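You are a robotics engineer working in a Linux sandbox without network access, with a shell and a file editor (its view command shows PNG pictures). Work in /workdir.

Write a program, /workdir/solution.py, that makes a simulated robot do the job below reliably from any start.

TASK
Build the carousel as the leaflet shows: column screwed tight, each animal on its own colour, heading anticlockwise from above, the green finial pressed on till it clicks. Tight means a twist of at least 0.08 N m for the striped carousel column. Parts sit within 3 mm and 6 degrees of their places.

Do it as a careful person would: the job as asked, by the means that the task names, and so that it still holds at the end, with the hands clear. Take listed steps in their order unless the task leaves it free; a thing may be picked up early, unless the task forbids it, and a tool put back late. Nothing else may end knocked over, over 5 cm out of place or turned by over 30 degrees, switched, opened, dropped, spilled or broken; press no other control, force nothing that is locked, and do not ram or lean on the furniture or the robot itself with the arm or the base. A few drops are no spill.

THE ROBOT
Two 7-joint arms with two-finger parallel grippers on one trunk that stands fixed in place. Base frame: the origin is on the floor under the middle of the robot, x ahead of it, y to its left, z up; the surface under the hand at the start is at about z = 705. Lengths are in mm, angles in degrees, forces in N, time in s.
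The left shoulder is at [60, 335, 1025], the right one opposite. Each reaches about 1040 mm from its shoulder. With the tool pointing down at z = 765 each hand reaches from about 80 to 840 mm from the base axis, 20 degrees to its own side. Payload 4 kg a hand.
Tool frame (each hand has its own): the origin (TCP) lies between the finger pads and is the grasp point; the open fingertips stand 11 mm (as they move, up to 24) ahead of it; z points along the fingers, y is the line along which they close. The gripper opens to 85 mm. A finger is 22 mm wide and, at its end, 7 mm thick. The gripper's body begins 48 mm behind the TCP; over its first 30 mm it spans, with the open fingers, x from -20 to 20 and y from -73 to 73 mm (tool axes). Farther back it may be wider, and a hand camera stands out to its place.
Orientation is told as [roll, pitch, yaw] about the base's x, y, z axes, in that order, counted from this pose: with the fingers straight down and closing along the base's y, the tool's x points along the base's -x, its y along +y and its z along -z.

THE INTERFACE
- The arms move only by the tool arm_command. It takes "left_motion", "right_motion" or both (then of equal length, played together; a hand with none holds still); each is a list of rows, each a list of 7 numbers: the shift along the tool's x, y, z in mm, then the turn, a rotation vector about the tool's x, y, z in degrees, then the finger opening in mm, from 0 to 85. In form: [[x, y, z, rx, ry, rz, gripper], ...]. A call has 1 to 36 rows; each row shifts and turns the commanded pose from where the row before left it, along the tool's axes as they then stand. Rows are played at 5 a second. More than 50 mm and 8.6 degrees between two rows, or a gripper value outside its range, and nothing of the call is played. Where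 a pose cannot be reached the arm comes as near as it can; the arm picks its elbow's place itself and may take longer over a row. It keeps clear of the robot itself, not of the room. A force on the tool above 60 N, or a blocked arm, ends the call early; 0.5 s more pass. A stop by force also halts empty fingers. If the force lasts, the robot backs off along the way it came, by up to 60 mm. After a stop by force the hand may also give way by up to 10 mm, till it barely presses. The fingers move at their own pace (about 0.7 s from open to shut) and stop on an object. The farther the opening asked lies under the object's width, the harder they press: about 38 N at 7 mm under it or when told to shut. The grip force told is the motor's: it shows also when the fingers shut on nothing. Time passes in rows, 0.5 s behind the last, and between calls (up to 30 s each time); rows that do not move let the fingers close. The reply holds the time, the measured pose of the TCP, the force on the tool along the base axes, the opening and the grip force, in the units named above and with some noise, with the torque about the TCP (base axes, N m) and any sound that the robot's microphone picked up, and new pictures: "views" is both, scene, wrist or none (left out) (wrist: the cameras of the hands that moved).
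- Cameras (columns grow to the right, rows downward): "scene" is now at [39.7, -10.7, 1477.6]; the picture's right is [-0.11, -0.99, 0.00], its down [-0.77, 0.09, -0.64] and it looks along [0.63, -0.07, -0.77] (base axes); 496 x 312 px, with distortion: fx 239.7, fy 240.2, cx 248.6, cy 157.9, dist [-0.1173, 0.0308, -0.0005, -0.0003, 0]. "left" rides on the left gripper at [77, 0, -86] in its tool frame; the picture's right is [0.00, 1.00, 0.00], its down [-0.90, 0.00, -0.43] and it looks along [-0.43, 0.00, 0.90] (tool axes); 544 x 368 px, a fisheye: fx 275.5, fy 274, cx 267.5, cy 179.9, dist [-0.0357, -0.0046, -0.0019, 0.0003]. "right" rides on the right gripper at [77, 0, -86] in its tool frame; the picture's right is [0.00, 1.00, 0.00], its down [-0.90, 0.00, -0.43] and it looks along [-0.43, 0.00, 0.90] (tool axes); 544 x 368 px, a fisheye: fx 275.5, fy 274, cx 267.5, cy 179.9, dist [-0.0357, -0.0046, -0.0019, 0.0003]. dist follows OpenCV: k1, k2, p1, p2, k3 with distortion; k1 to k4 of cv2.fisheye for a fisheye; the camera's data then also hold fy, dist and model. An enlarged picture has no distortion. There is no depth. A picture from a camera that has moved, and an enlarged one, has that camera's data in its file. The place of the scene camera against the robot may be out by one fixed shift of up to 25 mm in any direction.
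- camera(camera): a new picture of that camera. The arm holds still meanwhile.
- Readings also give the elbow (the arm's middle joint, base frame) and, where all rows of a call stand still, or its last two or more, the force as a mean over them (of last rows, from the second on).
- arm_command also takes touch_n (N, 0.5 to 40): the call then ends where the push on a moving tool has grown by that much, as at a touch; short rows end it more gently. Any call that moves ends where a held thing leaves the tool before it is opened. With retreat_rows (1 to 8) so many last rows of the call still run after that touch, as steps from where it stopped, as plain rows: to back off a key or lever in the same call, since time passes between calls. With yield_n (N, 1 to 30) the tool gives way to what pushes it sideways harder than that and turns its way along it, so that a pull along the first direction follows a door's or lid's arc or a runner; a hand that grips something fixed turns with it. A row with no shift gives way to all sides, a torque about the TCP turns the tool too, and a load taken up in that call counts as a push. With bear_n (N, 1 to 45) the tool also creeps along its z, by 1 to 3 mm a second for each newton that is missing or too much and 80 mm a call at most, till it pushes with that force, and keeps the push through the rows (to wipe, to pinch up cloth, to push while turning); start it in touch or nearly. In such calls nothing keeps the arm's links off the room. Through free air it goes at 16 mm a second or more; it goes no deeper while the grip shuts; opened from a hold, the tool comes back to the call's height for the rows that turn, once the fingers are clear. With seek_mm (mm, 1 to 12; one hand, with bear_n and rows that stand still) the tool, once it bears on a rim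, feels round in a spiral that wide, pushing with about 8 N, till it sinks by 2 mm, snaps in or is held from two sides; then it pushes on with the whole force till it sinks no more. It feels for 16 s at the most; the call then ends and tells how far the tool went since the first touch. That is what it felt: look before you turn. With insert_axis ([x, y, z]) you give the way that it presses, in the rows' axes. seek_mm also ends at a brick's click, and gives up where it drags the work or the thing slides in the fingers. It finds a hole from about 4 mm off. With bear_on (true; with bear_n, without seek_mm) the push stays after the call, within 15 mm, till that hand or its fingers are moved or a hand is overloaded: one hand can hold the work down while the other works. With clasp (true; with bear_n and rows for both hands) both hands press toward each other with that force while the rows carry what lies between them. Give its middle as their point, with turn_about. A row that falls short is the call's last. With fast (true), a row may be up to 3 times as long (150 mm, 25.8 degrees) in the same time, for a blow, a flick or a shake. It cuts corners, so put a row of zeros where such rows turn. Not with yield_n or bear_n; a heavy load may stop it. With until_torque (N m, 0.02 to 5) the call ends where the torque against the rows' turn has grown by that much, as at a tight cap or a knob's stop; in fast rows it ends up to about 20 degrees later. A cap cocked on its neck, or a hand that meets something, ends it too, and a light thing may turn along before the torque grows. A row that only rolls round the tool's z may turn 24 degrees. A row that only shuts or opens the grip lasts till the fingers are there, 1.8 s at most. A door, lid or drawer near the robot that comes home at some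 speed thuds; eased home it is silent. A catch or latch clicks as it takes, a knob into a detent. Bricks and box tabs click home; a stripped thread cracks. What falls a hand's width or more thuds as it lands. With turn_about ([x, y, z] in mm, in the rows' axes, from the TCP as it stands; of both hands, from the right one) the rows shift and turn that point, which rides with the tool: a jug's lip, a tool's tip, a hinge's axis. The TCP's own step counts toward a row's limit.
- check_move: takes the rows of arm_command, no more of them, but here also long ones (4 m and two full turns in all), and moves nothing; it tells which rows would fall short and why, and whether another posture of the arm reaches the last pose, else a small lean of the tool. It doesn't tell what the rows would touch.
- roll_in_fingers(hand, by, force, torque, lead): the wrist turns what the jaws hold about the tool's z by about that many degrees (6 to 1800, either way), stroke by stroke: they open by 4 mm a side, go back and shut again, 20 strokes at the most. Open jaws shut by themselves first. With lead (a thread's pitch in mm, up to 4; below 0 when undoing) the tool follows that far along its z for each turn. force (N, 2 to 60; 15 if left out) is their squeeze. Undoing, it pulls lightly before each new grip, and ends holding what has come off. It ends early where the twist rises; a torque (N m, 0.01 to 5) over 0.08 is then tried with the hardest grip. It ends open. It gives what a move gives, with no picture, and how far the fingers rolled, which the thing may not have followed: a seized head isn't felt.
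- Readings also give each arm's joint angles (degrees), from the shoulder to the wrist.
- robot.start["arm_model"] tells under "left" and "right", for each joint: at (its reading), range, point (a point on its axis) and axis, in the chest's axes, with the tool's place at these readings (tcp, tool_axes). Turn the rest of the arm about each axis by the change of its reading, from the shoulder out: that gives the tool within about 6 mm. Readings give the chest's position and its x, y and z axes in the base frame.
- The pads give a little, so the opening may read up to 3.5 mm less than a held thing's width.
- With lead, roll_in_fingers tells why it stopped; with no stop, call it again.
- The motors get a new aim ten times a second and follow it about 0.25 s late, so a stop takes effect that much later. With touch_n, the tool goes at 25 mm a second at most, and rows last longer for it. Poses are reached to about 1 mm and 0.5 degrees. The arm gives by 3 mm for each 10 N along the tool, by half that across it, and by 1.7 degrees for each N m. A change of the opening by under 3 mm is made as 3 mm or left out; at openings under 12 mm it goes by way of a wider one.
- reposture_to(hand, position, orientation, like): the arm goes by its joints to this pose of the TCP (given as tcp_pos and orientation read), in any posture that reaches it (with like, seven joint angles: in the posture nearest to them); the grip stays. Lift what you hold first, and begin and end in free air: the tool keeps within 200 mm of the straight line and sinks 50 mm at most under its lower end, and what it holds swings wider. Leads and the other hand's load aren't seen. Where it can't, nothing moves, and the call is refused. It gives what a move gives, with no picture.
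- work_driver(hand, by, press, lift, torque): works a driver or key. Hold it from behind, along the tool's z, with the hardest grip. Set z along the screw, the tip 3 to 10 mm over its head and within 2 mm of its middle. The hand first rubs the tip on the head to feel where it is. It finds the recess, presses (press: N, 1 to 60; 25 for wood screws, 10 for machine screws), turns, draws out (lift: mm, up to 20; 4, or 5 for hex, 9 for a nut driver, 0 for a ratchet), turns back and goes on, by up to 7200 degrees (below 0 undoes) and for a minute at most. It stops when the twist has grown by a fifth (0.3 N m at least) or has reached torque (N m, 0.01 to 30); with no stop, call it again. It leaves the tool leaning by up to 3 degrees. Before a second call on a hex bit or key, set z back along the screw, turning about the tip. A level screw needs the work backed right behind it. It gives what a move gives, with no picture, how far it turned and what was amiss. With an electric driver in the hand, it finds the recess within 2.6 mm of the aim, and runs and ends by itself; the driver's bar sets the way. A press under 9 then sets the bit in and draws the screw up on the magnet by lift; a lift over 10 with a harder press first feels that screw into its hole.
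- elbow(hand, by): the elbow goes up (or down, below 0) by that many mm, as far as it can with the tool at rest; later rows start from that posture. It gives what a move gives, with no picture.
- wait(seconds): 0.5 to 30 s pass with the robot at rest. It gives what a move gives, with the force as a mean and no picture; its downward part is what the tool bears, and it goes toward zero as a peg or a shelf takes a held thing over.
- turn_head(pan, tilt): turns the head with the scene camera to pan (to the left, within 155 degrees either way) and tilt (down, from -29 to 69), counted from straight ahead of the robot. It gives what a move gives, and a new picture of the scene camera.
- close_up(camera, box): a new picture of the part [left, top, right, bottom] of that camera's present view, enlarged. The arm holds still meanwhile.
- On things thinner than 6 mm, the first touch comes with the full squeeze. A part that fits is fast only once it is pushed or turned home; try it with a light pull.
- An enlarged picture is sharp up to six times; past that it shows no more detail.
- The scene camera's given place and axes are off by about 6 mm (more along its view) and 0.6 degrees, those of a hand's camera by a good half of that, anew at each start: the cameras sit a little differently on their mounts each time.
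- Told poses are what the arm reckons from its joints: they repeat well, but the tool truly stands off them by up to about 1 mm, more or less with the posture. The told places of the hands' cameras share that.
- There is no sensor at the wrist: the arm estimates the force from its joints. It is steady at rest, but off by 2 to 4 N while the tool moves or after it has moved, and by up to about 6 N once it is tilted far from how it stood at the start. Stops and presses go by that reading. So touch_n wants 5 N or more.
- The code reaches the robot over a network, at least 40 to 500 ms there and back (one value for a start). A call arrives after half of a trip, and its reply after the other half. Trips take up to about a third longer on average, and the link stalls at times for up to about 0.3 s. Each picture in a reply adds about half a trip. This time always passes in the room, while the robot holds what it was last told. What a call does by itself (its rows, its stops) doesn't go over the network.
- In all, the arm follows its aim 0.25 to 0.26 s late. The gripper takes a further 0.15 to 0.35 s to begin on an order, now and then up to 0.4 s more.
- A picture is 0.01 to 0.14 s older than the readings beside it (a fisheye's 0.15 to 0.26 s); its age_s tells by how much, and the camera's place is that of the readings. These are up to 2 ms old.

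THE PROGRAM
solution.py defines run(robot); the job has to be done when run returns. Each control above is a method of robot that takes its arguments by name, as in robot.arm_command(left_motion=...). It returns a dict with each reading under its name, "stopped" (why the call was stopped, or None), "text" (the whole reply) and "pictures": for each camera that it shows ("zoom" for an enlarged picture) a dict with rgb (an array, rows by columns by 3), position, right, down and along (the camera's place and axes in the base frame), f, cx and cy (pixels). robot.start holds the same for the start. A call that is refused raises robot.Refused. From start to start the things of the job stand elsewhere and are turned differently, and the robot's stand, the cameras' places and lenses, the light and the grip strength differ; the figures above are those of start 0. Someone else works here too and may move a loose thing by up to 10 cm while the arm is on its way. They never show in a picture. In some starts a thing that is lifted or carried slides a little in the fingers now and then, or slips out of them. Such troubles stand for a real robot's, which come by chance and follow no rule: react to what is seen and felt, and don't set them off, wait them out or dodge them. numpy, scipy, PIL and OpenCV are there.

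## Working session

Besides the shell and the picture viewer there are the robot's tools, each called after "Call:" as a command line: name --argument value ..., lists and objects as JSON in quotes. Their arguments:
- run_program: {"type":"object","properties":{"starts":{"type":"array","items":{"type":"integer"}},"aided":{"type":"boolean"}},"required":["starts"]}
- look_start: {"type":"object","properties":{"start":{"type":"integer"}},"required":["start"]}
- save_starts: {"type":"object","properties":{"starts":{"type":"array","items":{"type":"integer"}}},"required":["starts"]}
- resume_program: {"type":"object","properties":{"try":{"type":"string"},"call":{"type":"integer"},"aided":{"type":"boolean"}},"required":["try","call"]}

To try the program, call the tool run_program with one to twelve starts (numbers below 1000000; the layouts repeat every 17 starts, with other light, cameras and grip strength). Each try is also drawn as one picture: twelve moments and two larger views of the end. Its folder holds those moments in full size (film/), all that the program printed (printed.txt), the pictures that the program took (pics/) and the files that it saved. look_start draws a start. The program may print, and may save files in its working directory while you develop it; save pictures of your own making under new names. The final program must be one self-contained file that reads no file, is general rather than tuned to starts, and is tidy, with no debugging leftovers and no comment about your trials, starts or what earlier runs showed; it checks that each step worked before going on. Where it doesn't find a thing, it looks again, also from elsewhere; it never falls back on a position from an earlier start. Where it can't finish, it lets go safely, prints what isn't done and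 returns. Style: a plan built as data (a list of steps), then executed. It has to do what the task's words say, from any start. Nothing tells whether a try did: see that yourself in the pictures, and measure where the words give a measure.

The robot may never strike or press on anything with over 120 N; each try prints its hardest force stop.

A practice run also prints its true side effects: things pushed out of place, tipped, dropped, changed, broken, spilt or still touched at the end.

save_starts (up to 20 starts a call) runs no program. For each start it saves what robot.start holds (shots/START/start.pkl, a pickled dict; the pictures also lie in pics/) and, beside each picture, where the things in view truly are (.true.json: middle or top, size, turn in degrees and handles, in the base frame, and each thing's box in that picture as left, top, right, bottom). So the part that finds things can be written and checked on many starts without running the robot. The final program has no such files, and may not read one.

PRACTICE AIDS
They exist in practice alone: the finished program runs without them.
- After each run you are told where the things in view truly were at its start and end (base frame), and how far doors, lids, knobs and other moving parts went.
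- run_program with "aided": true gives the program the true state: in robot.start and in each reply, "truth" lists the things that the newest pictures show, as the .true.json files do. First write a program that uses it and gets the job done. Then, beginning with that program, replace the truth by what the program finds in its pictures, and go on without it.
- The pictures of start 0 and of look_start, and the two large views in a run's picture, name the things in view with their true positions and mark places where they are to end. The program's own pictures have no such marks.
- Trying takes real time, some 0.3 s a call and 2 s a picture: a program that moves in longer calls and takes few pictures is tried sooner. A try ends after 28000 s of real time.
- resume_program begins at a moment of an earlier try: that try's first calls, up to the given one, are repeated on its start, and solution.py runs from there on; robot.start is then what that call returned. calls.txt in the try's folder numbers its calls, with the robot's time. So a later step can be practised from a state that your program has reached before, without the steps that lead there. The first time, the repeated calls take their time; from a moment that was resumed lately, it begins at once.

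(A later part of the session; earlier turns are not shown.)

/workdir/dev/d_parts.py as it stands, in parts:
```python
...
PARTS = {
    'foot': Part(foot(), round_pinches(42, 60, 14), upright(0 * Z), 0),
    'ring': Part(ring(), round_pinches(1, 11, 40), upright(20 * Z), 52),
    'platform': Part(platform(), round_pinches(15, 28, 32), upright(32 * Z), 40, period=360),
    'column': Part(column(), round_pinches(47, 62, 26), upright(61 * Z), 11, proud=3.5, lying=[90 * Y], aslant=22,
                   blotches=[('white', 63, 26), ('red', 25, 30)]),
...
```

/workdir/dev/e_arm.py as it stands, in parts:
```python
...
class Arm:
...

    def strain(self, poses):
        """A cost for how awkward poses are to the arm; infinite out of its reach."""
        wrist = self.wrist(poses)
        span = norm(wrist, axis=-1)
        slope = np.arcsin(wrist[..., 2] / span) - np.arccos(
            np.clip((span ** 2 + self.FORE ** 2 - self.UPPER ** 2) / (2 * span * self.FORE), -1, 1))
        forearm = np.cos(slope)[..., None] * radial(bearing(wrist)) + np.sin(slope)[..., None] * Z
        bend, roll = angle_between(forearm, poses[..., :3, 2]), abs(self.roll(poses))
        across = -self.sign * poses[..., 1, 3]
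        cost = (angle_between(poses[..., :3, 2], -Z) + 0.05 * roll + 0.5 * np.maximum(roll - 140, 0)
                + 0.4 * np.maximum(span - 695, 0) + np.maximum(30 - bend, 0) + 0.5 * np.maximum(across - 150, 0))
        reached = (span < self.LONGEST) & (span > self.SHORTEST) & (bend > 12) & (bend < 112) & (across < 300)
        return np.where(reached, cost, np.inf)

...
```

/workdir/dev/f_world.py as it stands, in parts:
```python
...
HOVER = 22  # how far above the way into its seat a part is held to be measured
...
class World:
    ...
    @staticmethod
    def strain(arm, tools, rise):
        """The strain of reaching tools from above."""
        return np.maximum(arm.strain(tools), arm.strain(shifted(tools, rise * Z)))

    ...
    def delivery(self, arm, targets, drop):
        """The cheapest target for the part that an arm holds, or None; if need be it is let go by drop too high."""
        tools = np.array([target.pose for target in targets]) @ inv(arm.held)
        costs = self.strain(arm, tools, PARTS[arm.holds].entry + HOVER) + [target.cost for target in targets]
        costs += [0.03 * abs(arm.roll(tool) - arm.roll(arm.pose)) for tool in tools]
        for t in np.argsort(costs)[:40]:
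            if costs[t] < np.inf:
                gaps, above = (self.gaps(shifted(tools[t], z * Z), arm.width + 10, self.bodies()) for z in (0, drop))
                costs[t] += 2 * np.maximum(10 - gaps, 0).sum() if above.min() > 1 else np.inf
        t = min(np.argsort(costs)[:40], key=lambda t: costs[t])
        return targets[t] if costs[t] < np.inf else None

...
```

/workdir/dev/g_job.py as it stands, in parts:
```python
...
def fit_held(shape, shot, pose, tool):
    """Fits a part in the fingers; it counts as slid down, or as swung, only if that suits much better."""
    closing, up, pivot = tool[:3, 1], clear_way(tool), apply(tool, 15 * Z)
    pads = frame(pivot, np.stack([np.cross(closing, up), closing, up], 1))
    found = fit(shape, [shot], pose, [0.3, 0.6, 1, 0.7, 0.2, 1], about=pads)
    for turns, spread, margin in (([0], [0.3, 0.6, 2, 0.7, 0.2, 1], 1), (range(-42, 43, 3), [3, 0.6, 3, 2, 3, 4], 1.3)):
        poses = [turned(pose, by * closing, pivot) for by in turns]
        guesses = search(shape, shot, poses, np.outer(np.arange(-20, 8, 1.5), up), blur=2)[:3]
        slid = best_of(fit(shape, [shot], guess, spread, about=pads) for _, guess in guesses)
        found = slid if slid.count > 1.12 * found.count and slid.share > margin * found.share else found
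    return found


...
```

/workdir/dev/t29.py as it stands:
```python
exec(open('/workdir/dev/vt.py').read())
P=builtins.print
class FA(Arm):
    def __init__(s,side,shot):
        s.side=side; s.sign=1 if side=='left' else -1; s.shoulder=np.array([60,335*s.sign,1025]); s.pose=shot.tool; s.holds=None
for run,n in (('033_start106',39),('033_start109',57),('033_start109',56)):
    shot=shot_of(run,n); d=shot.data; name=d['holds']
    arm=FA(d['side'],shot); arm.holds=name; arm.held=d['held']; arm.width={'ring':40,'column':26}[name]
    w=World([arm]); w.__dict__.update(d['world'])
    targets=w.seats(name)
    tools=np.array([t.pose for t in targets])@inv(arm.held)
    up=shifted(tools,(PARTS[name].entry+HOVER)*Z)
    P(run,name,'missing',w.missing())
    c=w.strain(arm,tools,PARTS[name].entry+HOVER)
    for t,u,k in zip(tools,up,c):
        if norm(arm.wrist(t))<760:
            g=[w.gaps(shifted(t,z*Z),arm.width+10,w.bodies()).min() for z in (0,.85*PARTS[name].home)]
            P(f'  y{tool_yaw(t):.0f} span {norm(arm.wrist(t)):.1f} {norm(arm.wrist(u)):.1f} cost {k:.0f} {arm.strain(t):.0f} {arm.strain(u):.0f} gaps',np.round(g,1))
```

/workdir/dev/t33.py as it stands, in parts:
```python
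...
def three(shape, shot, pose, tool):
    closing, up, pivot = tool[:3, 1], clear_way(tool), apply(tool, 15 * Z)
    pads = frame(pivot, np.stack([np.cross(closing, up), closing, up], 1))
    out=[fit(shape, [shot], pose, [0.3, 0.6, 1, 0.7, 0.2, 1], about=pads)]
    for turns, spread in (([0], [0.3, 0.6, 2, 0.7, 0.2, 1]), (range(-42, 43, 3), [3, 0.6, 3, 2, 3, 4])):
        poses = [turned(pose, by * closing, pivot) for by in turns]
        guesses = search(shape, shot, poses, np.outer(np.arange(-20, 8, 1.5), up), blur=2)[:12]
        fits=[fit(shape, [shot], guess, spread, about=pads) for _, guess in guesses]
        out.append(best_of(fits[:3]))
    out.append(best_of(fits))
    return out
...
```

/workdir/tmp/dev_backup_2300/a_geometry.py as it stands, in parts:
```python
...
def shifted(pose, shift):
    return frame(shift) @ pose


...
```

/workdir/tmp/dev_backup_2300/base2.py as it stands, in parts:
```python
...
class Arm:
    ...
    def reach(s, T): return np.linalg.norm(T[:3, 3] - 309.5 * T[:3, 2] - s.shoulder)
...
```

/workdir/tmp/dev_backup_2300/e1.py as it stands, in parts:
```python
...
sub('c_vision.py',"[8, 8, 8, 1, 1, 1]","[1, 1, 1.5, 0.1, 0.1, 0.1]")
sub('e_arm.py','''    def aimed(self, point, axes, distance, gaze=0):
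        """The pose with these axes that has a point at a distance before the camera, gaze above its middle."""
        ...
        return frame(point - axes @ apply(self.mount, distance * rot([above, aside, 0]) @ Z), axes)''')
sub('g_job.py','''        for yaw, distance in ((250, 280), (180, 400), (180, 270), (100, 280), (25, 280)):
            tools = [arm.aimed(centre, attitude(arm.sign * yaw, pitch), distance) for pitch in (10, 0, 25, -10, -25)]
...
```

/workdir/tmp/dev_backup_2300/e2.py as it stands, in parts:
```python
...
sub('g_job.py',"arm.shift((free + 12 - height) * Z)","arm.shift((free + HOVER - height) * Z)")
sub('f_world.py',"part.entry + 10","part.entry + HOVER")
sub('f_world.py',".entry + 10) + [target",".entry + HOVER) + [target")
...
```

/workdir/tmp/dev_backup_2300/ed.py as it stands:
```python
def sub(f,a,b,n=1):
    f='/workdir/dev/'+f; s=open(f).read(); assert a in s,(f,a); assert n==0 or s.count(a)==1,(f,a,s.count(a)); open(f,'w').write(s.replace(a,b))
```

View /workdir/tmp/m.jpg

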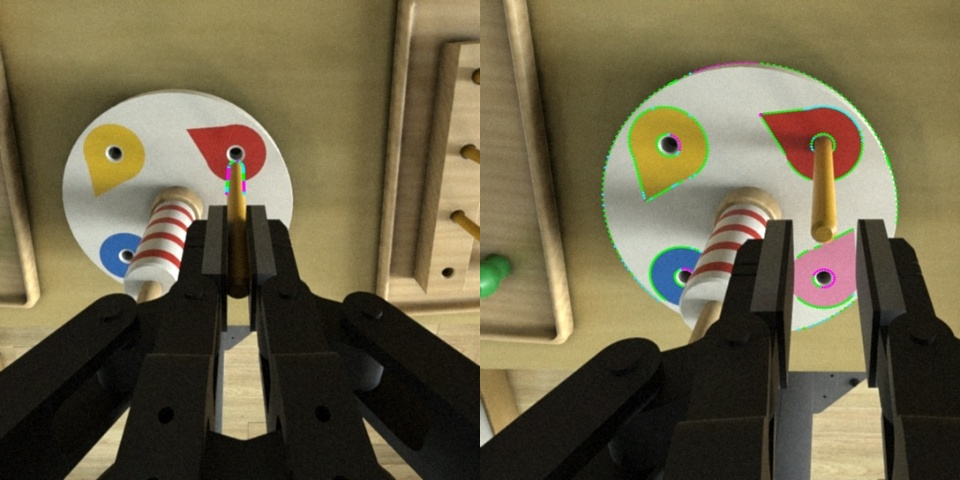

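```bash
cd /workdir/dev; python3 - <<'E'
from ed import sub
sub('g_job.py',"up), blur=2)[:3]\n        slid","up), blur=2)[:12]\n        slid")
sub('g_job.py',"""        found = slid if slid.count > 1.12 * found.count and slid.share > margin * found.share else found
""","""        if slid.count > max(margin, 1.12) * found.count and slid.share > margin * found.share:
            found = slid
""")
sub('e_arm.py','''    def strain(self, poses):
        """A cost for how awkward poses are to the arm; infinite out of its reach."""''','''    def strain(self, poses, slack=0):
        """A cost for how awkward poses are to the arm; infinite out of its reach, or more than slack out of it."""''')
sub('e_arm.py',"""        reached = (span < self.LONGEST) & (span > self.SHORTEST) & (bend > 12) & (bend < 112) & (across < 300)
        return np.where(reached, cost, np.inf)""","""        beyond = np.max([span - self.LONGEST, self.SHORTEST - span, 12 - bend, bend - 112, across - 300], axis=0)
        return np.where(beyond < slack, cost, np.inf)""")
sub('f_world.py','''    def strain(arm, tools, rise):
        """The strain of reaching tools from above."""
        return np.maximum(arm.strain(tools), arm.strain(shifted(tools, rise * Z)))''','''    def strain(arm, tools, rise, slack=0):
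        """The strain of reaching tools from above."""
        return np.maximum(arm.strain(tools, slack), arm.strain(shifted(tools, rise * Z), slack))''')
sub('f_world.py',"costs = self.strain(arm, tools, PARTS[arm.holds].entry + HOVER) + [target.cost for target in targets]","costs = self.strain(arm, tools, PARTS[arm.holds].entry + HOVER, slack=3) + [target.cost for target in targets]")
E
sed -i 's/c=w.strain(arm,tools,PARTS\[name\].entry+HOVER)/c=w.strain(arm,tools,PARTS[name].entry+HOVER,3)/' t29.py; python3 t29.py | head -12; awk 'length>120{print FILENAME": "FNR}' [a-g]_*.py; cat build.py
```

```text
033_start106 ring missing []
  y135 span 723.0 728.7 cost 35 32 inf gaps [ 4.8 18. ]
  y150 span 722.4 728.1 cost 34 32 inf gaps [ 4.8 18. ]
  y165 span 730.0 735.7 cost inf inf inf gaps [ 4.8 18. ]
  y180 span 745.2 750.7 cost inf inf inf gaps [ 4.8 18. ]
  y105 span 748.1 753.6 cost inf inf inf gaps [ 4.8 18. ]
  y120 span 731.9 737.5 cost inf inf inf gaps [ 4.8 18. ]
033_start109 column missing []
  y120 span 726.9 732.7 cost inf 24 inf gaps [29.8 29.8]
  y135 span 722.5 728.4 cost 24 22 inf gaps [29.8 29.8]
  y150 span 722.1 727.9 cost 23 21 23 gaps [29.8 29.8]
  y165 span 725.6 731.4 cost inf 23 inf gaps [29.8 29.8]
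import sys, re
ORDER=['a_geometry','b_shapes','c_vision','d_hand','d_parts','e_arm','f_world','g_job']
def source(final=False,extra=''):
    parts=[open(f'/workdir/dev/{n}.py').read().strip('\n') for n in ORDER]
    if final: return '\n'.join(l for l in '\n\n\n'.join(parts).split('\n') if 'DEBUG.' not in l)+'\n'
    parts.insert(-1,open('/workdir/dev/debug.py').read())
    return '\n\n\n'.join(parts)+'\n'+extra+'\n'
if __name__=='__main__':
    final='final' in sys.argv[1:2]
    extra='' if final else '\n'.join(open(a).read() if a.endswith('.py') else a for a in sys.argv[1:])
    s=source(final,extra); compile(s,'solution.py','exec'); open('/workdir/solution.py','w').write(s); print(len(s.split('\n')),'lines')
```

```bash
cd /workdir/dev; python3 build.py final; grep -n -i "debug\|start[0-9 ]*[0-9]\|trial\|open(" ../solution.py | head; python3 -m pyflakes ../solution.py 2>&1 | head; sed -n 1,30p ../solution.py; cp ../solution.py ../tmp/solution_final_0050.py
```

```text
1678 lines
477:        trials = [state(change + 0.01 * step) for step in np.eye(len(change))]
487:                moved = np.array([shot.project(apply(p, points), camera @ s) for p, s in trials])
python3.13: No module named pyflakes
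"""Builds the toy carousel as its leaflet shows.

Every part is found by fitting a model of its edges to the hand cameras' pictures, taken with a grasp
chosen for reach and clearance, measured again in the fingers and then put on under a force guard.
Lengths are in mm, angles in degrees, forces in N.  Poses are 4 x 4 matrices in the base frame.
"""
from collections import namedtuple
from functools import lru_cache
from itertools import product

import cv2
import numpy as np
from scipy.spatial.transform import Rotation

# ------------------------------------------------------------------------------------------ geometry

X, Y, Z = np.eye(3)
DOWN = np.diag([-1.0, 1.0, -1.0])  # the tool's axes with the fingers straight down
inv, norm = np.linalg.inv, np.linalg.norm


def rot(vector):
    return Rotation.from_rotvec(np.array(vector, float), degrees=True).as_matrix()


def rotvec(matrix):
    return Rotation.from_matrix(matrix).as_rotvec(degrees=True)


def frame(position=(0, 0, 0), axes=np.eye(3)):
```

Call:
run_program --starts '[195,196,197,198,199,200,201,202,203,204,205,206]'

```text
start 195: the program ran to its end; ended at 947 s after 498 calls; force stops 0; side effects: none; picture: runs/034_start195/film.png
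truly, at the start (base frame, mm): carousel foot middle [610.0, 27.0, 741.0], turned 51.0 degrees; wooden spacer ring middle [693.0, 236.0, 717.0], turned -94.0 degrees; carousel platform middle [654.0, 389.0, 725.0], turned -74.0 degrees; carousel pole middle [560.0, -145.0, 761.0], turned -90.0 degrees; carousel pole middle [610.0, -145.0, 761.0], turned -90.0 degrees; carousel pole middle [660.0, -145.0, 761.0], turned -90.0 degrees; carousel pole middle [710.0, -145.0, 761.0], turned -90.0 degrees; carousel dog middle [539.0, 432.0, 732.0], turned -86.0 degrees; carousel duck middle [535.0, -355.0, 731.0], turned 41.0 degrees; carousel fish middle [533.0, 318.0, 729.0], turned -106.0 degrees; carousel rabbit middle [547.0, -445.0, 715.0], turned 148.0 degrees; carousel canopy middle [685.0, -294.0, 730.0], turned -103.0 degrees; striped carousel column middle [613.0, 242.0, 765.0], turned -94.0 degrees; carousel finial middle [538.0, 239.0, 724.0], turned -94.0 degrees; wooden play tray middle [635.0, -250.0, 718.0], turned -90.0 degrees; wooden play tray middle [620.0, 341.0, 712.0], turned -94.0 degrees
truly, at the end (base frame, mm): carousel foot middle [612.0, 28.0, 741.0], turned 50.0 degrees; wooden spacer ring middle [612.0, 28.0, 731.0], turned -85.0 degrees; carousel platform middle [612.0, 28.0, 751.0], turned -164.0 degrees; carousel pole middle [587.0, -18.0, 790.0], turned -155.0 degrees; carousel pole middle [658.0, 3.0, 790.0], turned -129.0 degrees; carousel pole middle [637.0, 75.0, 790.0], turned -84.0 degrees; carousel pole middle [566.0, 54.0, 790.0], turned -105.0 degrees; carousel dog middle [587.0, -18.0, 772.0], turned -29.0 degrees; carousel duck middle [659.0, 3.0, 771.0], turned 62.0 degrees; carousel fish middle [637.0, 74.0, 769.0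], turned 152.0 degrees; carousel rabbit middle [566.0, 53.0, 773.0], turned -119.0 degrees; carousel canopy middle [612.0, 28.0, 847.0], turned -74.0 degrees; striped carousel column middle [612.0, 28.0, 820.0], turned -110.0 degrees; carousel finial middle [612.0, 28.0, 880.0], turned -62.0 degrees; wooden play tray middle [620.0, 341.0, 712.0], turned -94.0 degrees
truly, parts that move: top grey drawer slides from 0 (shut) to 296 (open) mm: 0 at the start, 0 to 0 on the way, 0 at the end; left birch drawer slides from 0 (shut) to 304 (open) mm: 0 at the start, 0 to 0 on the way, 0 at the end; middle birch drawer slides from 0 (shut) to 304 (open) mm: 0 at the start, 0 to 0 on the way, 0 at the end
The carousel is built.

start 196: the program ran to its end; ended at 924 s after 495 calls; force stops 0; side effects: none; picture: runs/034_start196/film.png
truly, at the start (base frame, mm): carousel foot middle [632.0, -57.0, 741.0], turned 178.0 degrees; wooden spacer ring middle [716.0, 115.0, 717.0], turned -93.0 degrees; carousel platform middle [674.0, 268.0, 725.0], turned -73.0 degrees; carousel pole middle [560.0, -245.0, 761.0], turned -90.0 degrees; carousel pole middle [610.0, -245.0, 761.0], turned -90.0 degrees; carousel pole middle [660.0, -245.0, 761.0], turned -90.0 degrees; carousel pole middle [710.0, -245.0, 761.0], turned -90.0 degrees; carousel dog middle [558.0, 308.0, 732.0], turned -85.0 degrees; carousel duck middle [547.0, -334.0, 731.0], turned 85.0 degrees; carousel fish middle [555.0, 194.0, 729.0], turned -105.0 degrees; carousel rabbit middle [549.0, -435.0, 733.0], turned -80.0 degrees; carousel canopy middle [665.0, -395.0, 730.0], turned -80.0 degrees; striped carousel column middle [636.0, 120.0, 765.0], turned -93.0 degrees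; carousel finial middle [560.0, 116.0, 724.0], turned -93.0 degrees; wooden play tray middle [641.0, 219.0, 712.0], turned -93.0 degrees; wooden play tray middle [635.0, -350.0, 718.0], turned -90.0 degrees
truly, at the end (base frame, mm): carousel foot middle [632.0, -57.0, 741.0], turned 178.0 degrees; wooden spacer ring middle [633.0, -57.0, 731.0], turned -112.0 degrees; carousel platform middle [633.0, -57.0, 751.0], turned -150.0 degrees; carousel pole middle [619.0, -108.0, 790.0], turned -167.0 degrees; carousel pole middle [684.0, -71.0, 790.0], turned -138.0 degrees; carousel pole middle [647.0, -6.0, 790.0], turned -163.0 degrees; carousel pole middle [582.0, -43.0, 790.0], turned -69.0 degrees; carousel dog middle [620.0, -109.0, 772.0], turned -16.0 degrees; carousel duck middle [684.0, -71.0, 771.0], turned 73.0 degrees; carousel fish middle [646.0, -6.0, 769.0], turned 165.0 degrees; carousel rabbit middle [582.0, -43.0, 773.0], turned -105.0 degrees; carousel canopy middle [632.0, -57.0, 847.0], turned -60.0 degrees; striped carousel column middle [632.0, -57.0, 820.0], turned -109.0 degrees; carousel finial middle [632.0, -57.0, 880.0], turned -127.0 degrees; wooden play tray middle [635.0, -350.0, 718.0], turned -90.0 degrees
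truly, parts that move: top grey drawer slides from 0 (shut) to 296 (open) mm: 0 at the start, 0 to 0 on the way, 0 at the end; left birch drawer slides from 0 (shut) to 304 (open) mm: 0 at the start, 0 to 0 on the way, 0 at the end; middle birch drawer slides from 0 (shut) to 304 (open) mm: 0 at the start, 0 to 0 on the way, 0 at the end
The carousel is built.

start 197: the program ran to its end; ended at 960 s after 595 calls; force stops 0; side effects: none; picture: runs/034_start197/film.png
truly, at the start (base frame, mm): carousel foot middle [654.0, -120.0, 741.0], turned -125.0 degrees; wooden spacer ring middle [801.0, 100.0, 717.0], turned -89.0 degrees; carousel platform middle [749.0, 250.0, 725.0], turned -69.0 degrees; carousel pole middle [660.0, -295.0, 761.0], turned -90.0 degrees; carousel pole middle [710.0, -295.0, 761.0], turned -90.0 degrees; carousel pole middle [760.0, -295.0, 761.0], turned -90.0 degrees; carousel pole middle [810.0, -295.0, 761.0], turned -90.0 degrees; carousel dog middle [631.0, 282.0, 732.0], turned -81.0 degrees; carousel duck middle [647.0, -384.0, 731.0], turned 85.0 degrees; carousel fish middle [635.0, 168.0, 729.0], turned -101.0 degrees; carousel rabbit middle [718.0, -583.0, 727.0], turned 11.0 degrees; carousel canopy middle [765.0, -445.0, 730.0], turned -80.0 degrees; striped carousel column middle [721.0, 99.0, 765.0], turned -89.0 degrees; carousel finial middle [646.0, 90.0, 724.0], turned -89.0 degrees; wooden play tray middle [735.0, -400.0, 718.0], turned -90.0 degrees
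truly, at the end (base frame, mm): carousel foot middle [654.0, -119.0, 741.0], turned -125.0 degrees; wooden spacer ring middle [654.0, -119.0, 731.0], turned 158.0 degrees; carousel platform middle [654.0, -119.0, 751.0], turned -11.0 degrees; carousel pole middle [698.0, -89.0, 790.0], turned 90.0 degrees; carousel pole middle [625.0, -75.0, 790.0], turned -32.0 degrees; carousel pole middle [610.0, -148.0, 790.0], turned 69.0 degrees; carousel pole middle [684.0, -163.0, 790.0], turned -135.0 degrees; carousel dog middle [698.0, -88.0, 772.0], turned 124.0 degrees; carousel duck middle [623.0, -75.0, 771.0], turned -146.0 degrees; carousel fish middle [610.0, -148.0, 769.0], turned -57.0 degrees; carousel rabbit middle [683.0, -163.0, 773.0], turned 34.0 degrees; carousel canopy middle [654.0, -119.0, 847.0], turned -11.0 degrees; striped carousel column middle [654.0, -119.0, 820.0], turned -105.0 degrees; carousel finial middle [654.0, -119.0, 880.0], turned -129.0 degrees
truly, parts that move: top grey drawer slides from 0 (shut) to 296 (open) mm: 0 at the start, 0 to 0 on the way, 0 at the end; left birch drawer slides from 0 (shut) to 304 (open) mm: 0 at the start, 0 to 0 on the way, 0 at the end; middle birch drawer slides from 0 (shut) to 304 (open) mm: 0 at the start, 0 to 0 on the way, 0 at the end
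Trouble with the yellow pole in its hole: the yellow pole does not sit right
Trouble with the fish on its colour: the fish is not as it was
Trouble with the fish on its colour: the fish is not where it was
The carousel is built.

start 198: the program ran to its end; ended at 1045 s after 546 calls; force stops 0; side effects: none; picture: runs/034_start198/film.png
truly, at the start (base frame, mm): carousel foot middle [697.0, -19.0, 741.0], turned -116.0 degrees; wooden spacer ring middle [753.0, 158.0, 717.0], turned -93.0 degrees; carousel platform middle [711.0, 311.0, 725.0], turned -73.0 degrees; carousel pole middle [614.0, -172.0, 761.0], turned -93.0 degrees; carousel pole middle [664.0, -174.0, 761.0], turned -93.0 degrees; carousel pole middle [714.0, -176.0, 761.0], turned -93.0 degrees; carousel pole middle [764.0, -179.0, 761.0], turned -93.0 degrees; carousel dog middle [595.0, 351.0, 732.0], turned -85.0 degrees; carousel duck middle [585.0, -274.0, 731.0], turned 72.0 degrees; carousel fish middle [592.0, 237.0, 729.0], turned -105.0 degrees; carousel rabbit middle [669.0, -490.0, 727.0], turned 43.0 degrees; carousel canopy middle [709.0, -282.0, 730.0], turned 95.0 degrees; striped carousel column middle [673.0, 162.0, 765.0], turned -93.0 degrees; carousel finial middle [598.0, 158.0, 724.0], turned -93.0 degrees; wooden play tray middle [678.0, 262.0, 712.0], turned -93.0 degrees; wooden play tray middle [684.0, -280.0, 718.0], turned -93.0 degrees
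truly, at the end (base frame, mm): carousel foot middle [699.0, -19.0, 741.0], turned -117.0 degrees; wooden spacer ring middle [699.0, -19.0, 731.0], turned -75.0 degrees; carousel platform middle [699.0, -19.0, 751.0], turned -138.0 degrees; carousel pole middle [697.0, -72.0, 790.0], turned -149.0 degrees; carousel pole middle [752.0, -22.0, 790.0], turned 150.0 degrees; carousel pole middle [702.0, 34.0, 790.0], turned -138.0 degrees; carousel pole middle [647.0, -17.0, 790.0], turned -82.0 degrees; carousel dog middle [697.0, -72.0, 772.0], turned -3.0 degrees; carousel duck middle [752.0, -21.0, 771.0], turned 86.0 degrees; carousel fish middle [701.0, 33.0, 769.0], turned 177.0 degrees; carousel rabbit middle [647.0, -17.0, 773.0], turned -94.0 degrees; carousel canopy middle [700.0, -19.0, 847.0], turned 132.0 degrees; striped carousel column middle [699.0, -19.0, 820.0], turned -105.0 degrees; carousel finial middle [699.0, -19.0, 880.0], turned -124.0 degrees
truly, parts that move: top grey drawer slides from 0 (shut) to 296 (open) mm: 0 at the start, 0 to 0 on the way, 0 at the end; left birch drawer slides from 0 (shut) to 304 (open) mm: 0 at the start, 0 to 0 on the way, 0 at the end; middle birch drawer slides from 0 (shut) to 304 (open) mm: 0 at the start, 0 to 0 on the way, 0 at the end
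Trouble with the platform on the ring: it slipped out of the fingers
Trouble with the column on the stud: it slipped out of the fingers
The carousel is built.

start 199: the program ran to its end; ended at 770 s after 471 calls; force stops 0; side effects: none; picture: runs/034_start199/film.png
truly, at the start (base frame, mm): carousel foot middle [598.0, -111.0, 741.0], turned 40.0 degrees; wooden spacer ring middle [695.0, 58.0, 717.0], turned -96.0 degrees; carousel platform middle [660.0, 213.0, 725.0], turned -76.0 degrees; carousel pole middle [560.0, -295.0, 761.0], turned -90.0 degrees; carousel pole middle [610.0, -295.0, 761.0], turned -90.0 degrees; carousel pole middle [660.0, -295.0, 761.0], turned -90.0 degrees; carousel pole middle [710.0, -295.0, 761.0], turned -90.0 degrees; carousel dog middle [546.0, 258.0, 732.0], turned -88.0 degrees; carousel duck middle [542.0, -335.0, 731.0], turned -1.0 degrees; carousel fish middle [538.0, 144.0, 729.0], turned -108.0 degrees; carousel rabbit middle [535.0, -520.0, 733.0], turned -105.0 degrees; carousel canopy middle [665.0, -445.0, 730.0], turned -80.0 degrees; striped carousel column middle [615.0, 66.0, 765.0], turned -96.0 degrees; carousel finial middle [540.0, 65.0, 724.0], turned -96.0 degrees; wooden play tray middle [625.0, 166.0, 712.0], turned -96.0 degrees; wooden play tray middle [635.0, -400.0, 718.0], turned -90.0 degrees
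truly, at the end (base frame, mm): carousel foot middle [599.0, -110.0, 741.0], turned 39.0 degrees; wooden spacer ring middle [599.0, -111.0, 731.0], turned -72.0 degrees; carousel platform middle [599.0, -110.0, 751.0], turned -44.0 degrees; carousel pole middle [652.0, -109.0, 790.0], turned -46.0 degrees; carousel pole middle [598.0, -57.0, 790.0], turned -11.0 degrees; carousel pole middle [546.0, -110.0, 790.0], turned -101.0 degrees; carousel pole middle [599.0, -163.0, 790.0], turned 0.0 degrees; carousel dog middle [651.0, -109.0, 772.0], turned 89.0 degrees; carousel duck middle [596.0, -57.0, 771.0], turned -178.0 degrees; carousel fish middle [546.0, -111.0, 769.0], turned -89.0 degrees; carousel rabbit middle [599.0, -163.0, 773.0], turned 2.0 degrees; carousel canopy middle [598.0, -111.0, 847.0], turned -44.0 degrees; striped carousel column middle [599.0, -110.0, 820.0], turned -112.0 degrees; carousel finial middle [599.0, -110.0, 880.0], turned -126.0 degrees; wooden play tray middle [635.0, -400.0, 718.0], turned -90.0 degrees
truly, parts that move: top grey drawer slides from 0 (shut) to 296 (open) mm: 0 at the start, 0 to 0 on the way, 0 at the end; left birch drawer slides from 0 (shut) to 304 (open) mm: 0 at the start, 0 to 0 on the way, 0 at the end; middle birch drawer slides from 0 (shut) to 304 (open) mm: 0 at the start, 0 to 0 on the way, 0 at the end
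Trouble with the fish on its colour: the fish is not as it was
Trouble with the fish on its colour: the fish is not where it was
The carousel is built.

start 200: the program ran to its end; ended at 1013 s after 561 calls; force stops 0; side effects: none; picture: runs/034_start200/film.png
truly, at the start (base frame, mm): carousel foot middle [674.0, 49.0, 741.0], turned -67.0 degrees; wooden spacer ring middle [770.0, 215.0, 717.0], turned -103.0 degrees; carousel platform middle [753.0, 372.0, 725.0], turned -83.0 degrees; carousel pole middle [605.0, -159.0, 761.0], turned -88.0 degrees; carousel pole middle [655.0, -158.0, 761.0], turned -88.0 degrees; carousel pole middle [705.0, -156.0, 761.0], turned -88.0 degrees; carousel pole middle [755.0, -155.0, 761.0], turned -88.0 degrees; carousel dog middle [646.0, 431.0, 732.0], turned -95.0 degrees; carousel duck middle [595.0, -249.0, 731.0], turned 87.0 degrees; carousel fish middle [624.0, 319.0, 729.0], turned -115.0 degrees; carousel rabbit middle [602.0, -377.0, 733.0], turned 100.0 degrees; carousel canopy middle [715.0, -306.0, 730.0], turned -78.0 degrees; striped carousel column middle [692.0, 232.0, 765.0], turned -103.0 degrees; carousel finial middle [617.0, 241.0, 724.0], turned -103.0 degrees; wooden play tray middle [684.0, -262.0, 718.0], turned -88.0 degrees; wooden play tray middle [713.0, 330.0, 712.0], turned -103.0 degrees
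truly, at the end (base frame, mm): carousel foot middle [679.0, 47.0, 741.0], turned -68.0 degrees; wooden spacer ring middle [679.0, 47.0, 731.0], turned -71.0 degrees; carousel platform middle [679.0, 46.0, 751.0], turned -150.0 degrees; carousel pole middle [665.0, -5.0, 790.0], turned -92.0 degrees; carousel pole middle [730.0, 33.0, 790.0], turned 88.0 degrees; carousel pole middle [693.0, 97.0, 790.0], turned -62.0 degrees; carousel pole middle [628.0, 61.0, 790.0], turned -69.0 degrees; carousel dog middle [665.0, -5.0, 772.0], turned -16.0 degrees; carousel duck middle [730.0, 33.0, 771.0], turned 75.0 degrees; carousel fish middle [693.0, 97.0, 769.0], turned 165.0 degrees; carousel rabbit middle [628.0, 60.0, 773.0], turned -104.0 degrees; carousel canopy middle [679.0, 46.0, 847.0], turned -60.0 degrees; striped carousel column middle [679.0, 47.0, 820.0], turned -118.0 degrees; carousel finial middle [679.0, 47.0, 880.0], turned -65.0 degrees
truly, parts that move: top grey drawer slides from 0 (shut) to 296 (open) mm: 0 at the start, 0 to 0 on the way, 0 at the end; left birch drawer slides from 0 (shut) to 304 (open) mm: 0 at the start, 0 to 0 on the way, 0 at the end; middle birch drawer slides from 0 (shut) to 304 (open) mm: 0 at the start, 0 to 0 on the way, 0 at the end
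The carousel is built.

start 201: the program ran to its end; ended at 1142 s after 536 calls; force stops 0; side effects: none; picture: runs/034_start201/film.png
truly, at the start (base frame, mm): carousel foot middle [517.0, -122.0, 741.0], turned 152.0 degrees; wooden spacer ring middle [642.0, 114.0, 717.0], turned -89.0 degrees; carousel platform middle [591.0, 264.0, 725.0], turned -69.0 degrees; carousel pole middle [501.0, -290.0, 761.0], turned -92.0 degrees; carousel pole middle [551.0, -291.0, 761.0], turned -92.0 degrees; carousel pole middle [601.0, -293.0, 761.0], turned -92.0 degrees; carousel pole middle [651.0, -294.0, 761.0], turned -92.0 degrees; carousel dog middle [473.0, 297.0, 732.0], turned -81.0 degrees; carousel duck middle [515.0, -572.0, 726.0], turned -73.0 degrees; carousel fish middle [477.0, 183.0, 729.0], turned -101.0 degrees; carousel rabbit middle [485.0, -480.0, 733.0], turned -82.0 degrees; carousel canopy middle [602.0, -443.0, 730.0], turned -82.0 degrees; striped carousel column middle [562.0, 114.0, 765.0], turned -89.0 degrees; carousel finial middle [488.0, 105.0, 724.0], turned -89.0 degrees; wooden play tray middle [561.0, 214.0, 712.0], turned -89.0 degrees; wooden play tray middle [573.0, -397.0, 718.0], turned -92.0 degrees
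truly, at the end (base frame, mm): carousel foot middle [517.0, -125.0, 741.0], turned 150.0 degrees; wooden spacer ring middle [517.0, -125.0, 731.0], turned -90.0 degrees; carousel platform middle [517.0, -125.0, 751.0], turned -102.0 degrees; carousel pole middle [546.0, -169.0, 790.0], turned -101.0 degrees; carousel pole middle [561.0, -96.0, 790.0], turned -64.0 degrees; carousel pole middle [488.0, -81.0, 790.0], turned -19.0 degrees; carousel pole middle [472.0, -154.0, 790.0], turned -77.0 degrees; carousel dog middle [547.0, -168.0, 772.0], turned 33.0 degrees; carousel duck middle [561.0, -96.0, 771.0], turned 122.0 degrees; carousel fish middle [488.0, -81.0, 769.0], turned -147.0 degrees; carousel rabbit middle [472.0, -154.0, 773.0], turned -58.0 degrees; carousel canopy middle [517.0, -125.0, 847.0], turned -12.0 degrees; striped carousel column middle [517.0, -125.0, 820.0], turned -105.0 degrees; carousel finial middle [517.0, -125.0, 880.0], turned -118.0 degrees; wooden play tray middle [573.0, -397.0, 718.0], turned -92.0 degrees; middle birch drawer middle [581.0, -528.0, 591.0], slid to 0.0 (shut 0.0, open 304.0)
truly, parts that move: top grey drawer slides from 0 (shut) to 296 (open) mm: 0 at the start, 0 to 0 on the way, 0 at the end; middle birch drawer slides from 0 (shut) to 304 (open) mm: 0 at the start, 0 to 0 on the way, 0 at the end; left birch drawer slides from 0 (shut) to 304 (open) mm: 0 at the start, 0 to 0 on the way, 0 at the end
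Trouble with the platform on the ring: it slipped out of the fingers
Trouble with the fish on its colour: the fish can not be brought to its place in this grip
Trouble with the fish on its colour: the fish can not be brought to its place in this grip
The carousel is built.

start 202: the program ran to its end; ended at 1004 s after 521 calls; force stops 0; side effects: none; picture: runs/034_start202/film.png
truly, at the start (base frame, mm): carousel foot middle [643.0, -58.0, 741.0], turned -19.0 degrees; wooden spacer ring middle [765.0, 169.0, 717.0], turned -87.0 degrees; carousel platform middle [708.0, 317.0, 725.0], turned -67.0 degrees; carousel pole middle [613.0, -208.0, 761.0], turned -94.0 degrees; carousel pole middle [663.0, -212.0, 761.0], turned -94.0 degrees; carousel pole middle [713.0, -216.0, 761.0], turned -94.0 degrees; carousel pole middle [762.0, -220.0, 761.0], turned -94.0 degrees; carousel dog middle [589.0, 345.0, 732.0], turned -79.0 degrees; carousel duck middle [593.0, -296.0, 731.0], turned 81.0 degrees; carousel fish middle [597.0, 231.0, 729.0], turned -99.0 degrees; carousel rabbit middle [618.0, -541.0, 727.0], turned -19.0 degrees; carousel canopy middle [706.0, -366.0, 730.0], turned -84.0 degrees; striped carousel column middle [685.0, 165.0, 765.0], turned -87.0 degrees; carousel finial middle [611.0, 154.0, 724.0], turned -87.0 degrees; wooden play tray middle [680.0, 265.0, 712.0], turned -87.0 degrees; wooden play tray middle [680.0, -319.0, 718.0], turned -94.0 degrees
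truly, at the end (base frame, mm): carousel foot middle [644.0, -58.0, 741.0], turned -19.0 degrees; wooden spacer ring middle [645.0, -58.0, 731.0], turned -84.0 degrees; carousel platform middle [645.0, -58.0, 751.0], turned -128.0 degrees; carousel pole middle [652.0, -111.0, 790.0], turned -142.0 degrees; carousel pole middle [697.0, -51.0, 790.0], turned -115.0 degrees; carousel pole middle [638.0, -5.0, 790.0], turned -139.0 degrees; carousel pole middle [592.0, -65.0, 790.0], turned -74.0 degrees; carousel dog middle [652.0, -111.0, 772.0], turned 7.0 degrees; carousel duck middle [697.0, -50.0, 771.0], turned 96.0 degrees; carousel fish middle [637.0, -5.0, 769.0], turned -173.0 degrees; carousel rabbit middle [592.0, -65.0, 773.0], turned -83.0 degrees; carousel canopy middle [644.0, -58.0, 847.0], turned -38.0 degrees; striped carousel column middle [644.0, -58.0, 820.0], turned -103.0 degrees; carousel finial middle [644.0, -58.0, 880.0], turned -110.0 degrees
truly, parts that move: top grey drawer slides from 0 (shut) to 296 (open) mm: 0 at the start, 0 to 0 on the way, 0 at the end; left birch drawer slides from 0 (shut) to 304 (open) mm: 0 at the start, 0 to 0 on the way, 0 at the end; middle birch drawer slides from 0 (shut) to 304 (open) mm: 0 at the start, 0 to 0 on the way, 0 at the end
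Trouble with the duck on its colour: the duck is not as it was
Trouble with the duck on its colour: the duck is not where it was
The carousel is built.

start 203: the program ran to its end; ended at 1099 s after 535 calls; force stops 0; side effects: none; picture: runs/034_start203/film.png
truly, at the start (base frame, mm): carousel foot middle [521.0, 33.0, 741.0], turned 94.0 degrees; wooden spacer ring middle [655.0, 246.0, 717.0], turned -98.0 degrees; carousel platform middle [627.0, 402.0, 725.0], turned -78.0 degrees; carousel pole middle [497.0, -134.0, 761.0], turned -90.0 degrees; carousel pole middle [547.0, -134.0, 761.0], turned -90.0 degrees; carousel pole middle [597.0, -134.0, 761.0], turned -90.0 degrees; carousel pole middle [647.0, -135.0, 761.0], turned -90.0 degrees; carousel dog middle [515.0, 452.0, 732.0], turned -90.0 degrees; carousel duck middle [484.0, -223.0, 731.0], turned 85.0 degrees; carousel fish middle [502.0, 339.0, 729.0], turned -110.0 degrees; carousel rabbit middle [485.0, -324.0, 733.0], turned -80.0 degrees; carousel canopy middle [620.0, -246.0, 730.0], turned -104.0 degrees; striped carousel column middle [576.0, 258.0, 765.0], turned -98.0 degrees; carousel finial middle [501.0, 260.0, 724.0], turned -98.0 degrees; wooden play tray middle [572.0, -239.0, 718.0], turned -90.0 degrees; wooden play tray middle [590.0, 357.0, 712.0], turned -98.0 degrees
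truly, at the end (base frame, mm): carousel foot middle [524.0, 33.0, 741.0], turned 94.0 degrees; wooden spacer ring middle [524.0, 33.0, 731.0], turned -92.0 degrees; carousel platform middle [524.0, 33.0, 751.0], turned 179.0 degrees; carousel pole middle [486.0, -4.0, 790.0], turned -137.0 degrees; carousel pole middle [561.0, -5.0, 790.0], turned -103.0 degrees; carousel pole middle [562.0, 70.0, 790.0], turned -108.0 degrees; carousel pole middle [487.0, 71.0, 790.0], turned -91.0 degrees; carousel dog middle [487.0, -5.0, 772.0], turned -46.0 degrees; carousel duck middle [562.0, -4.0, 771.0], turned 44.0 degrees; carousel fish middle [562.0, 69.0, 769.0], turned 135.0 degrees; carousel rabbit middle [488.0, 71.0, 773.0], turned -136.0 degrees; carousel canopy middle [524.0, 33.0, 847.0], turned -91.0 degrees; striped carousel column middle [524.0, 33.0, 820.0], turned -113.0 degrees; carousel finial middle [524.0, 33.0, 880.0], turned -53.0 degrees; wooden play tray middle [590.0, 357.0, 712.0], turned -98.0 degrees; glockenspiel mallet middle [712.0, -570.0, 713.0], turned -90.0 degrees
truly, parts that move: top grey drawer slides from 0 (shut) to 296 (open) mm: 0 at the start, 0 to 0 on the way, 0 at the end; left birch drawer slides from 0 (shut) to 304 (open) mm: 0 at the start, 0 to 0 on the way, 0 at the end; middle birch drawer slides from 0 (shut) to 304 (open) mm: 0 at the start, 0 to 0 on the way, 0 at the end
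The carousel is built.

start 204: the program ran to its end; ended at 857 s after 511 calls; force stops 0; side effects: none; picture: runs/034_start204/film.png
truly, at the start (base frame, mm): carousel foot middle [647.0, -20.0, 741.0], turned 43.0 degrees; wooden spacer ring middle [711.0, 147.0, 717.0], turned -89.0 degrees; carousel platform middle [659.0, 296.0, 725.0], turned -69.0 degrees; carousel pole middle [563.0, -233.0, 761.0], turned -90.0 degrees; carousel pole middle [613.0, -233.0, 761.0], turned -90.0 degrees; carousel pole middle [663.0, -233.0, 761.0], turned -90.0 degrees; carousel pole middle [713.0, -233.0, 761.0], turned -90.0 degrees; carousel dog middle [541.0, 329.0, 732.0], turned -81.0 degrees; carousel duck middle [633.0, -539.0, 725.0], turned 119.0 degrees; carousel fish middle [545.0, 215.0, 729.0], turned -101.0 degrees; carousel rabbit middle [552.0, -424.0, 733.0], turned -80.0 degrees; carousel canopy middle [668.0, -383.0, 730.0], turned -80.0 degrees; striped carousel column middle [631.0, 146.0, 765.0], turned -89.0 degrees; carousel finial middle [556.0, 137.0, 724.0], turned -89.0 degrees; wooden play tray middle [638.0, -338.0, 718.0], turned -90.0 degrees; wooden play tray middle [629.0, 246.0, 712.0], turned -89.0 degrees
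truly, at the end (base frame, mm): carousel foot middle [649.0, -19.0, 741.0], turned 42.0 degrees; wooden spacer ring middle [649.0, -19.0, 731.0], turned -100.0 degrees; carousel platform middle [650.0, -19.0, 751.0], turned -150.0 degrees; carousel pole middle [636.0, -70.0, 790.0], turned -165.0 degrees; carousel pole middle [701.0, -32.0, 790.0], turned -136.0 degrees; carousel pole middle [663.0, 32.0, 790.0], turned -167.0 degrees; carousel pole middle [599.0, -5.0, 790.0], turned -70.0 degrees; carousel dog middle [637.0, -71.0, 772.0], turned -16.0 degrees; carousel duck middle [701.0, -31.0, 771.0], turned 74.0 degrees; carousel fish middle [663.0, 32.0, 769.0], turned 165.0 degrees; carousel rabbit middle [599.0, -6.0, 773.0], turned -104.0 degrees; carousel canopy middle [649.0, -19.0, 847.0], turned -60.0 degrees; striped carousel column middle [649.0, -19.0, 820.0], turned -107.0 degrees; carousel finial middle [649.0, -19.0, 880.0], turned -116.0 degrees; wooden play tray middle [638.0, -338.0, 718.0], turned -90.0 degrees
truly, parts that move: top grey drawer slides from 0 (shut) to 296 (open) mm: 0 at the start, 0 to 0 on the way, 0 at the end; left birch drawer slides from 0 (shut) to 304 (open) mm: 0 at the start, 0 to 0 on the way, 0 at the end; middle birch drawer slides from 0 (shut) to 304 (open) mm: 0 at the start, 0 to 0 on the way, 0 at the end
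The carousel is built.

start 205: the program ran to its end; ended at 835 s after 512 calls; force stops 0; side effects: none; picture: runs/034_start205/film.png
truly, at the start (base frame, mm): carousel foot middle [659.0, -63.0, 741.0], turned -78.0 degrees; wooden spacer ring middle [724.0, 111.0, 717.0], turned -93.0 degrees; carousel platform middle [683.0, 263.0, 725.0], turned -73.0 degrees; carousel pole middle [560.0, -245.0, 761.0], turned -90.0 degrees; carousel pole middle [610.0, -245.0, 761.0], turned -90.0 degrees; carousel pole middle [660.0, -245.0, 761.0], turned -90.0 degrees; carousel pole middle [710.0, -245.0, 761.0], turned -90.0 degrees; carousel dog middle [567.0, 304.0, 732.0], turned -85.0 degrees; carousel duck middle [530.0, -306.0, 731.0], turned -149.0 degrees; carousel fish middle [564.0, 190.0, 729.0], turned -105.0 degrees; carousel rabbit middle [533.0, -393.0, 734.0], turned -14.0 degrees; carousel canopy middle [665.0, -395.0, 730.0], turned -80.0 degrees; striped carousel column middle [644.0, 115.0, 765.0], turned -93.0 degrees; carousel finial middle [569.0, 112.0, 724.0], turned -93.0 degrees; wooden play tray middle [650.0, 215.0, 712.0], turned -93.0 degrees; wooden play tray middle [635.0, -350.0, 718.0], turned -90.0 degrees
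truly, at the end (base frame, mm): carousel foot middle [660.0, -63.0, 741.0], turned -80.0 degrees; wooden spacer ring middle [660.0, -63.0, 731.0], turned -99.0 degrees; carousel platform middle [660.0, -63.0, 751.0], turned -148.0 degrees; carousel pole middle [648.0, -115.0, 790.0], turned -163.0 degrees; carousel pole middle [712.0, -75.0, 790.0], turned -132.0 degrees; carousel pole middle [672.0, -11.0, 790.0], turned -161.0 degrees; carousel pole middle [608.0, -51.0, 790.0], turned -69.0 degrees; carousel dog middle [649.0, -115.0, 772.0], turned -14.0 degrees; carousel duck middle [712.0, -75.0, 771.0], turned 75.0 degrees; carousel fish middle [672.0, -11.0, 769.0], turned 166.0 degrees; carousel rabbit middle [609.0, -51.0, 773.0], turned -104.0 degrees; carousel canopy middle [659.0, -63.0, 847.0], turned -58.0 degrees; striped carousel column middle [660.0, -63.0, 820.0], turned -109.0 degrees; carousel finial middle [660.0, -63.0, 880.0], turned -119.0 degrees; wooden play tray middle [635.0, -350.0, 718.0], turned -90.0 degrees
truly, parts that move: top grey drawer slides from 0 (shut) to 296 (open) mm: 0 at the start, 0 to 0 on the way, 0 at the end; left birch drawer slides from 0 (shut) to 304 (open) mm: 0 at the start, 0 to 0 on the way, 0 at the end; middle birch drawer slides from 0 (shut) to 304 (open) mm: 0 at the start, 0 to 0 on the way, 0 at the end
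Trouble with the fish on its colour: the fish is not as it was
Trouble with the fish on its colour: the fish is not where it was
The carousel is built.

start 206: the program ran to its end; ended at 903 s after 545 calls; force stops 0; side effects: none; picture: runs/034_start206/film.png
truly, at the start (base frame, mm): carousel foot middle [541.0, -106.0, 741.0], turned -87.0 degrees; wooden spacer ring middle [652.0, 69.0, 717.0], turned -97.0 degrees; carousel platform middle [622.0, 224.0, 725.0], turned -77.0 degrees; carousel pole middle [490.0, -289.0, 761.0], turned -83.0 degrees; carousel pole middle [540.0, -283.0, 761.0], turned -83.0 degrees; carousel pole middle [589.0, -277.0, 761.0], turned -83.0 degrees; carousel pole middle [639.0, -271.0, 761.0], turned -83.0 degrees; carousel dog middle [509.0, 273.0, 732.0], turned -89.0 degrees; carousel duck middle [488.0, -379.0, 731.0], turned 92.0 degrees; carousel fish middle [497.0, 160.0, 729.0], turned -109.0 degrees; carousel rabbit middle [502.0, -479.0, 733.0], turned -73.0 degrees; carousel canopy middle [612.0, -425.0, 730.0], turned -73.0 degrees; striped carousel column middle [573.0, 79.0, 765.0], turned -97.0 degrees; carousel finial middle [497.0, 81.0, 724.0], turned -97.0 degrees; wooden play tray middle [577.0, -384.0, 718.0], turned -83.0 degrees; wooden play tray middle [586.0, 178.0, 712.0], turned -97.0 degrees
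truly, at the end (base frame, mm): carousel foot middle [542.0, -106.0, 741.0], turned -91.0 degrees; wooden spacer ring middle [542.0, -106.0, 731.0], turned -129.0 degrees; carousel platform middle [542.0, -107.0, 751.0], turned 154.0 degrees; carousel pole middle [492.0, -124.0, 790.0], turned 150.0 degrees; carousel pole middle [560.0, -156.0, 790.0], turned -160.0 degrees; carousel pole middle [592.0, -89.0, 790.0], turned -107.0 degrees; carousel pole middle [525.0, -56.0, 790.0], turned -56.0 degrees; carousel dog middle [493.0, -125.0, 772.0], turned -69.0 degrees; carousel duck middle [561.0, -156.0, 771.0], turned 18.0 degrees; carousel fish middle [592.0, -89.0, 769.0], turned 109.0 degrees; carousel rabbit middle [525.0, -57.0, 773.0], turned -160.0 degrees; carousel canopy middle [542.0, -106.0, 847.0], turned -26.0 degrees; striped carousel column middle [542.0, -106.0, 820.0], turned -117.0 degrees; carousel finial middle [542.0, -106.0, 880.0], turned -125.0 degrees; wooden play tray middle [577.0, -384.0, 718.0], turned -83.0 degrees; middle birch drawer middle [581.0, -528.0, 591.0], slid to 0.0 (shut 0.0, open 304.0)
truly, parts that move: top grey drawer slides from 0 (shut) to 296 (open) mm: 0 at the start, 0 to 0 on the way, 0 at the end; middle birch drawer slides from 0 (shut) to 304 (open) mm: 0 at the start, 0 to 0 on the way, 0 at the end; left birch drawer slides from 0 (shut) to 304 (open) mm: 0 at the start, 0 to 0 on the way, 0 at the end
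The carousel is built.
```

```bash
cd /workdir; cmp solution.py tmp/solution_final_0050.py && echo same; ls runs | tail -13 | tr '\n' ' '; ls runs/034_start195 | head -20; cat dev/ok.py; grep -l "at the end" runs/034_start195/* 2>/dev/null
```

```text
same
033_start111 034_start195 034_start196 034_start197 034_start198 034_start199 034_start200 034_start201 034_start202 034_start203 034_start204 034_start205 034_start206 calls.txt
film
film.png
pics
printed.txt
solution.py
"""python3 ok.py RUNPREFIX: troubles and retries per run"""
import sys,glob,re
for f in sorted(glob.glob(f'/workdir/runs/{sys.argv[1]}*/log.txt')):
    step='';notes=[];low={}
    for l in open(f):
        if l.startswith('=== STEP'): step=l.split()[2]
        elif l.startswith(('Trouble','Not done','BUG')): notes.append(f'[{step}] '+l.split(': ')[-1].strip()[:50])
        elif l.startswith((' DROPPED',' UNWOUND')): notes.append(f'[{step}]'+l.rstrip())
        elif l.startswith(' LOWERED'): low[step]=low.get(step,0)+1
        elif l.startswith('  in hand change'):
            v=list(map(float,re.findall(r'-?\d+\.\d',l)))
            if sum(x*x for x in v[:3])>12 or sum(x*x for x in v[3:])>30: notes.append(f'[{step}] moved in hand {v}')
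        elif 'thud' in l or 'crack' in l or 'blocked' in l or 'fell short' in l: notes.append(f'[{step}] '+l.strip()[-70:])
    print(f.split('/')[3],'lowerings',{k:v for k,v in low.items() if v>1},*notes,sep=' | ')
```

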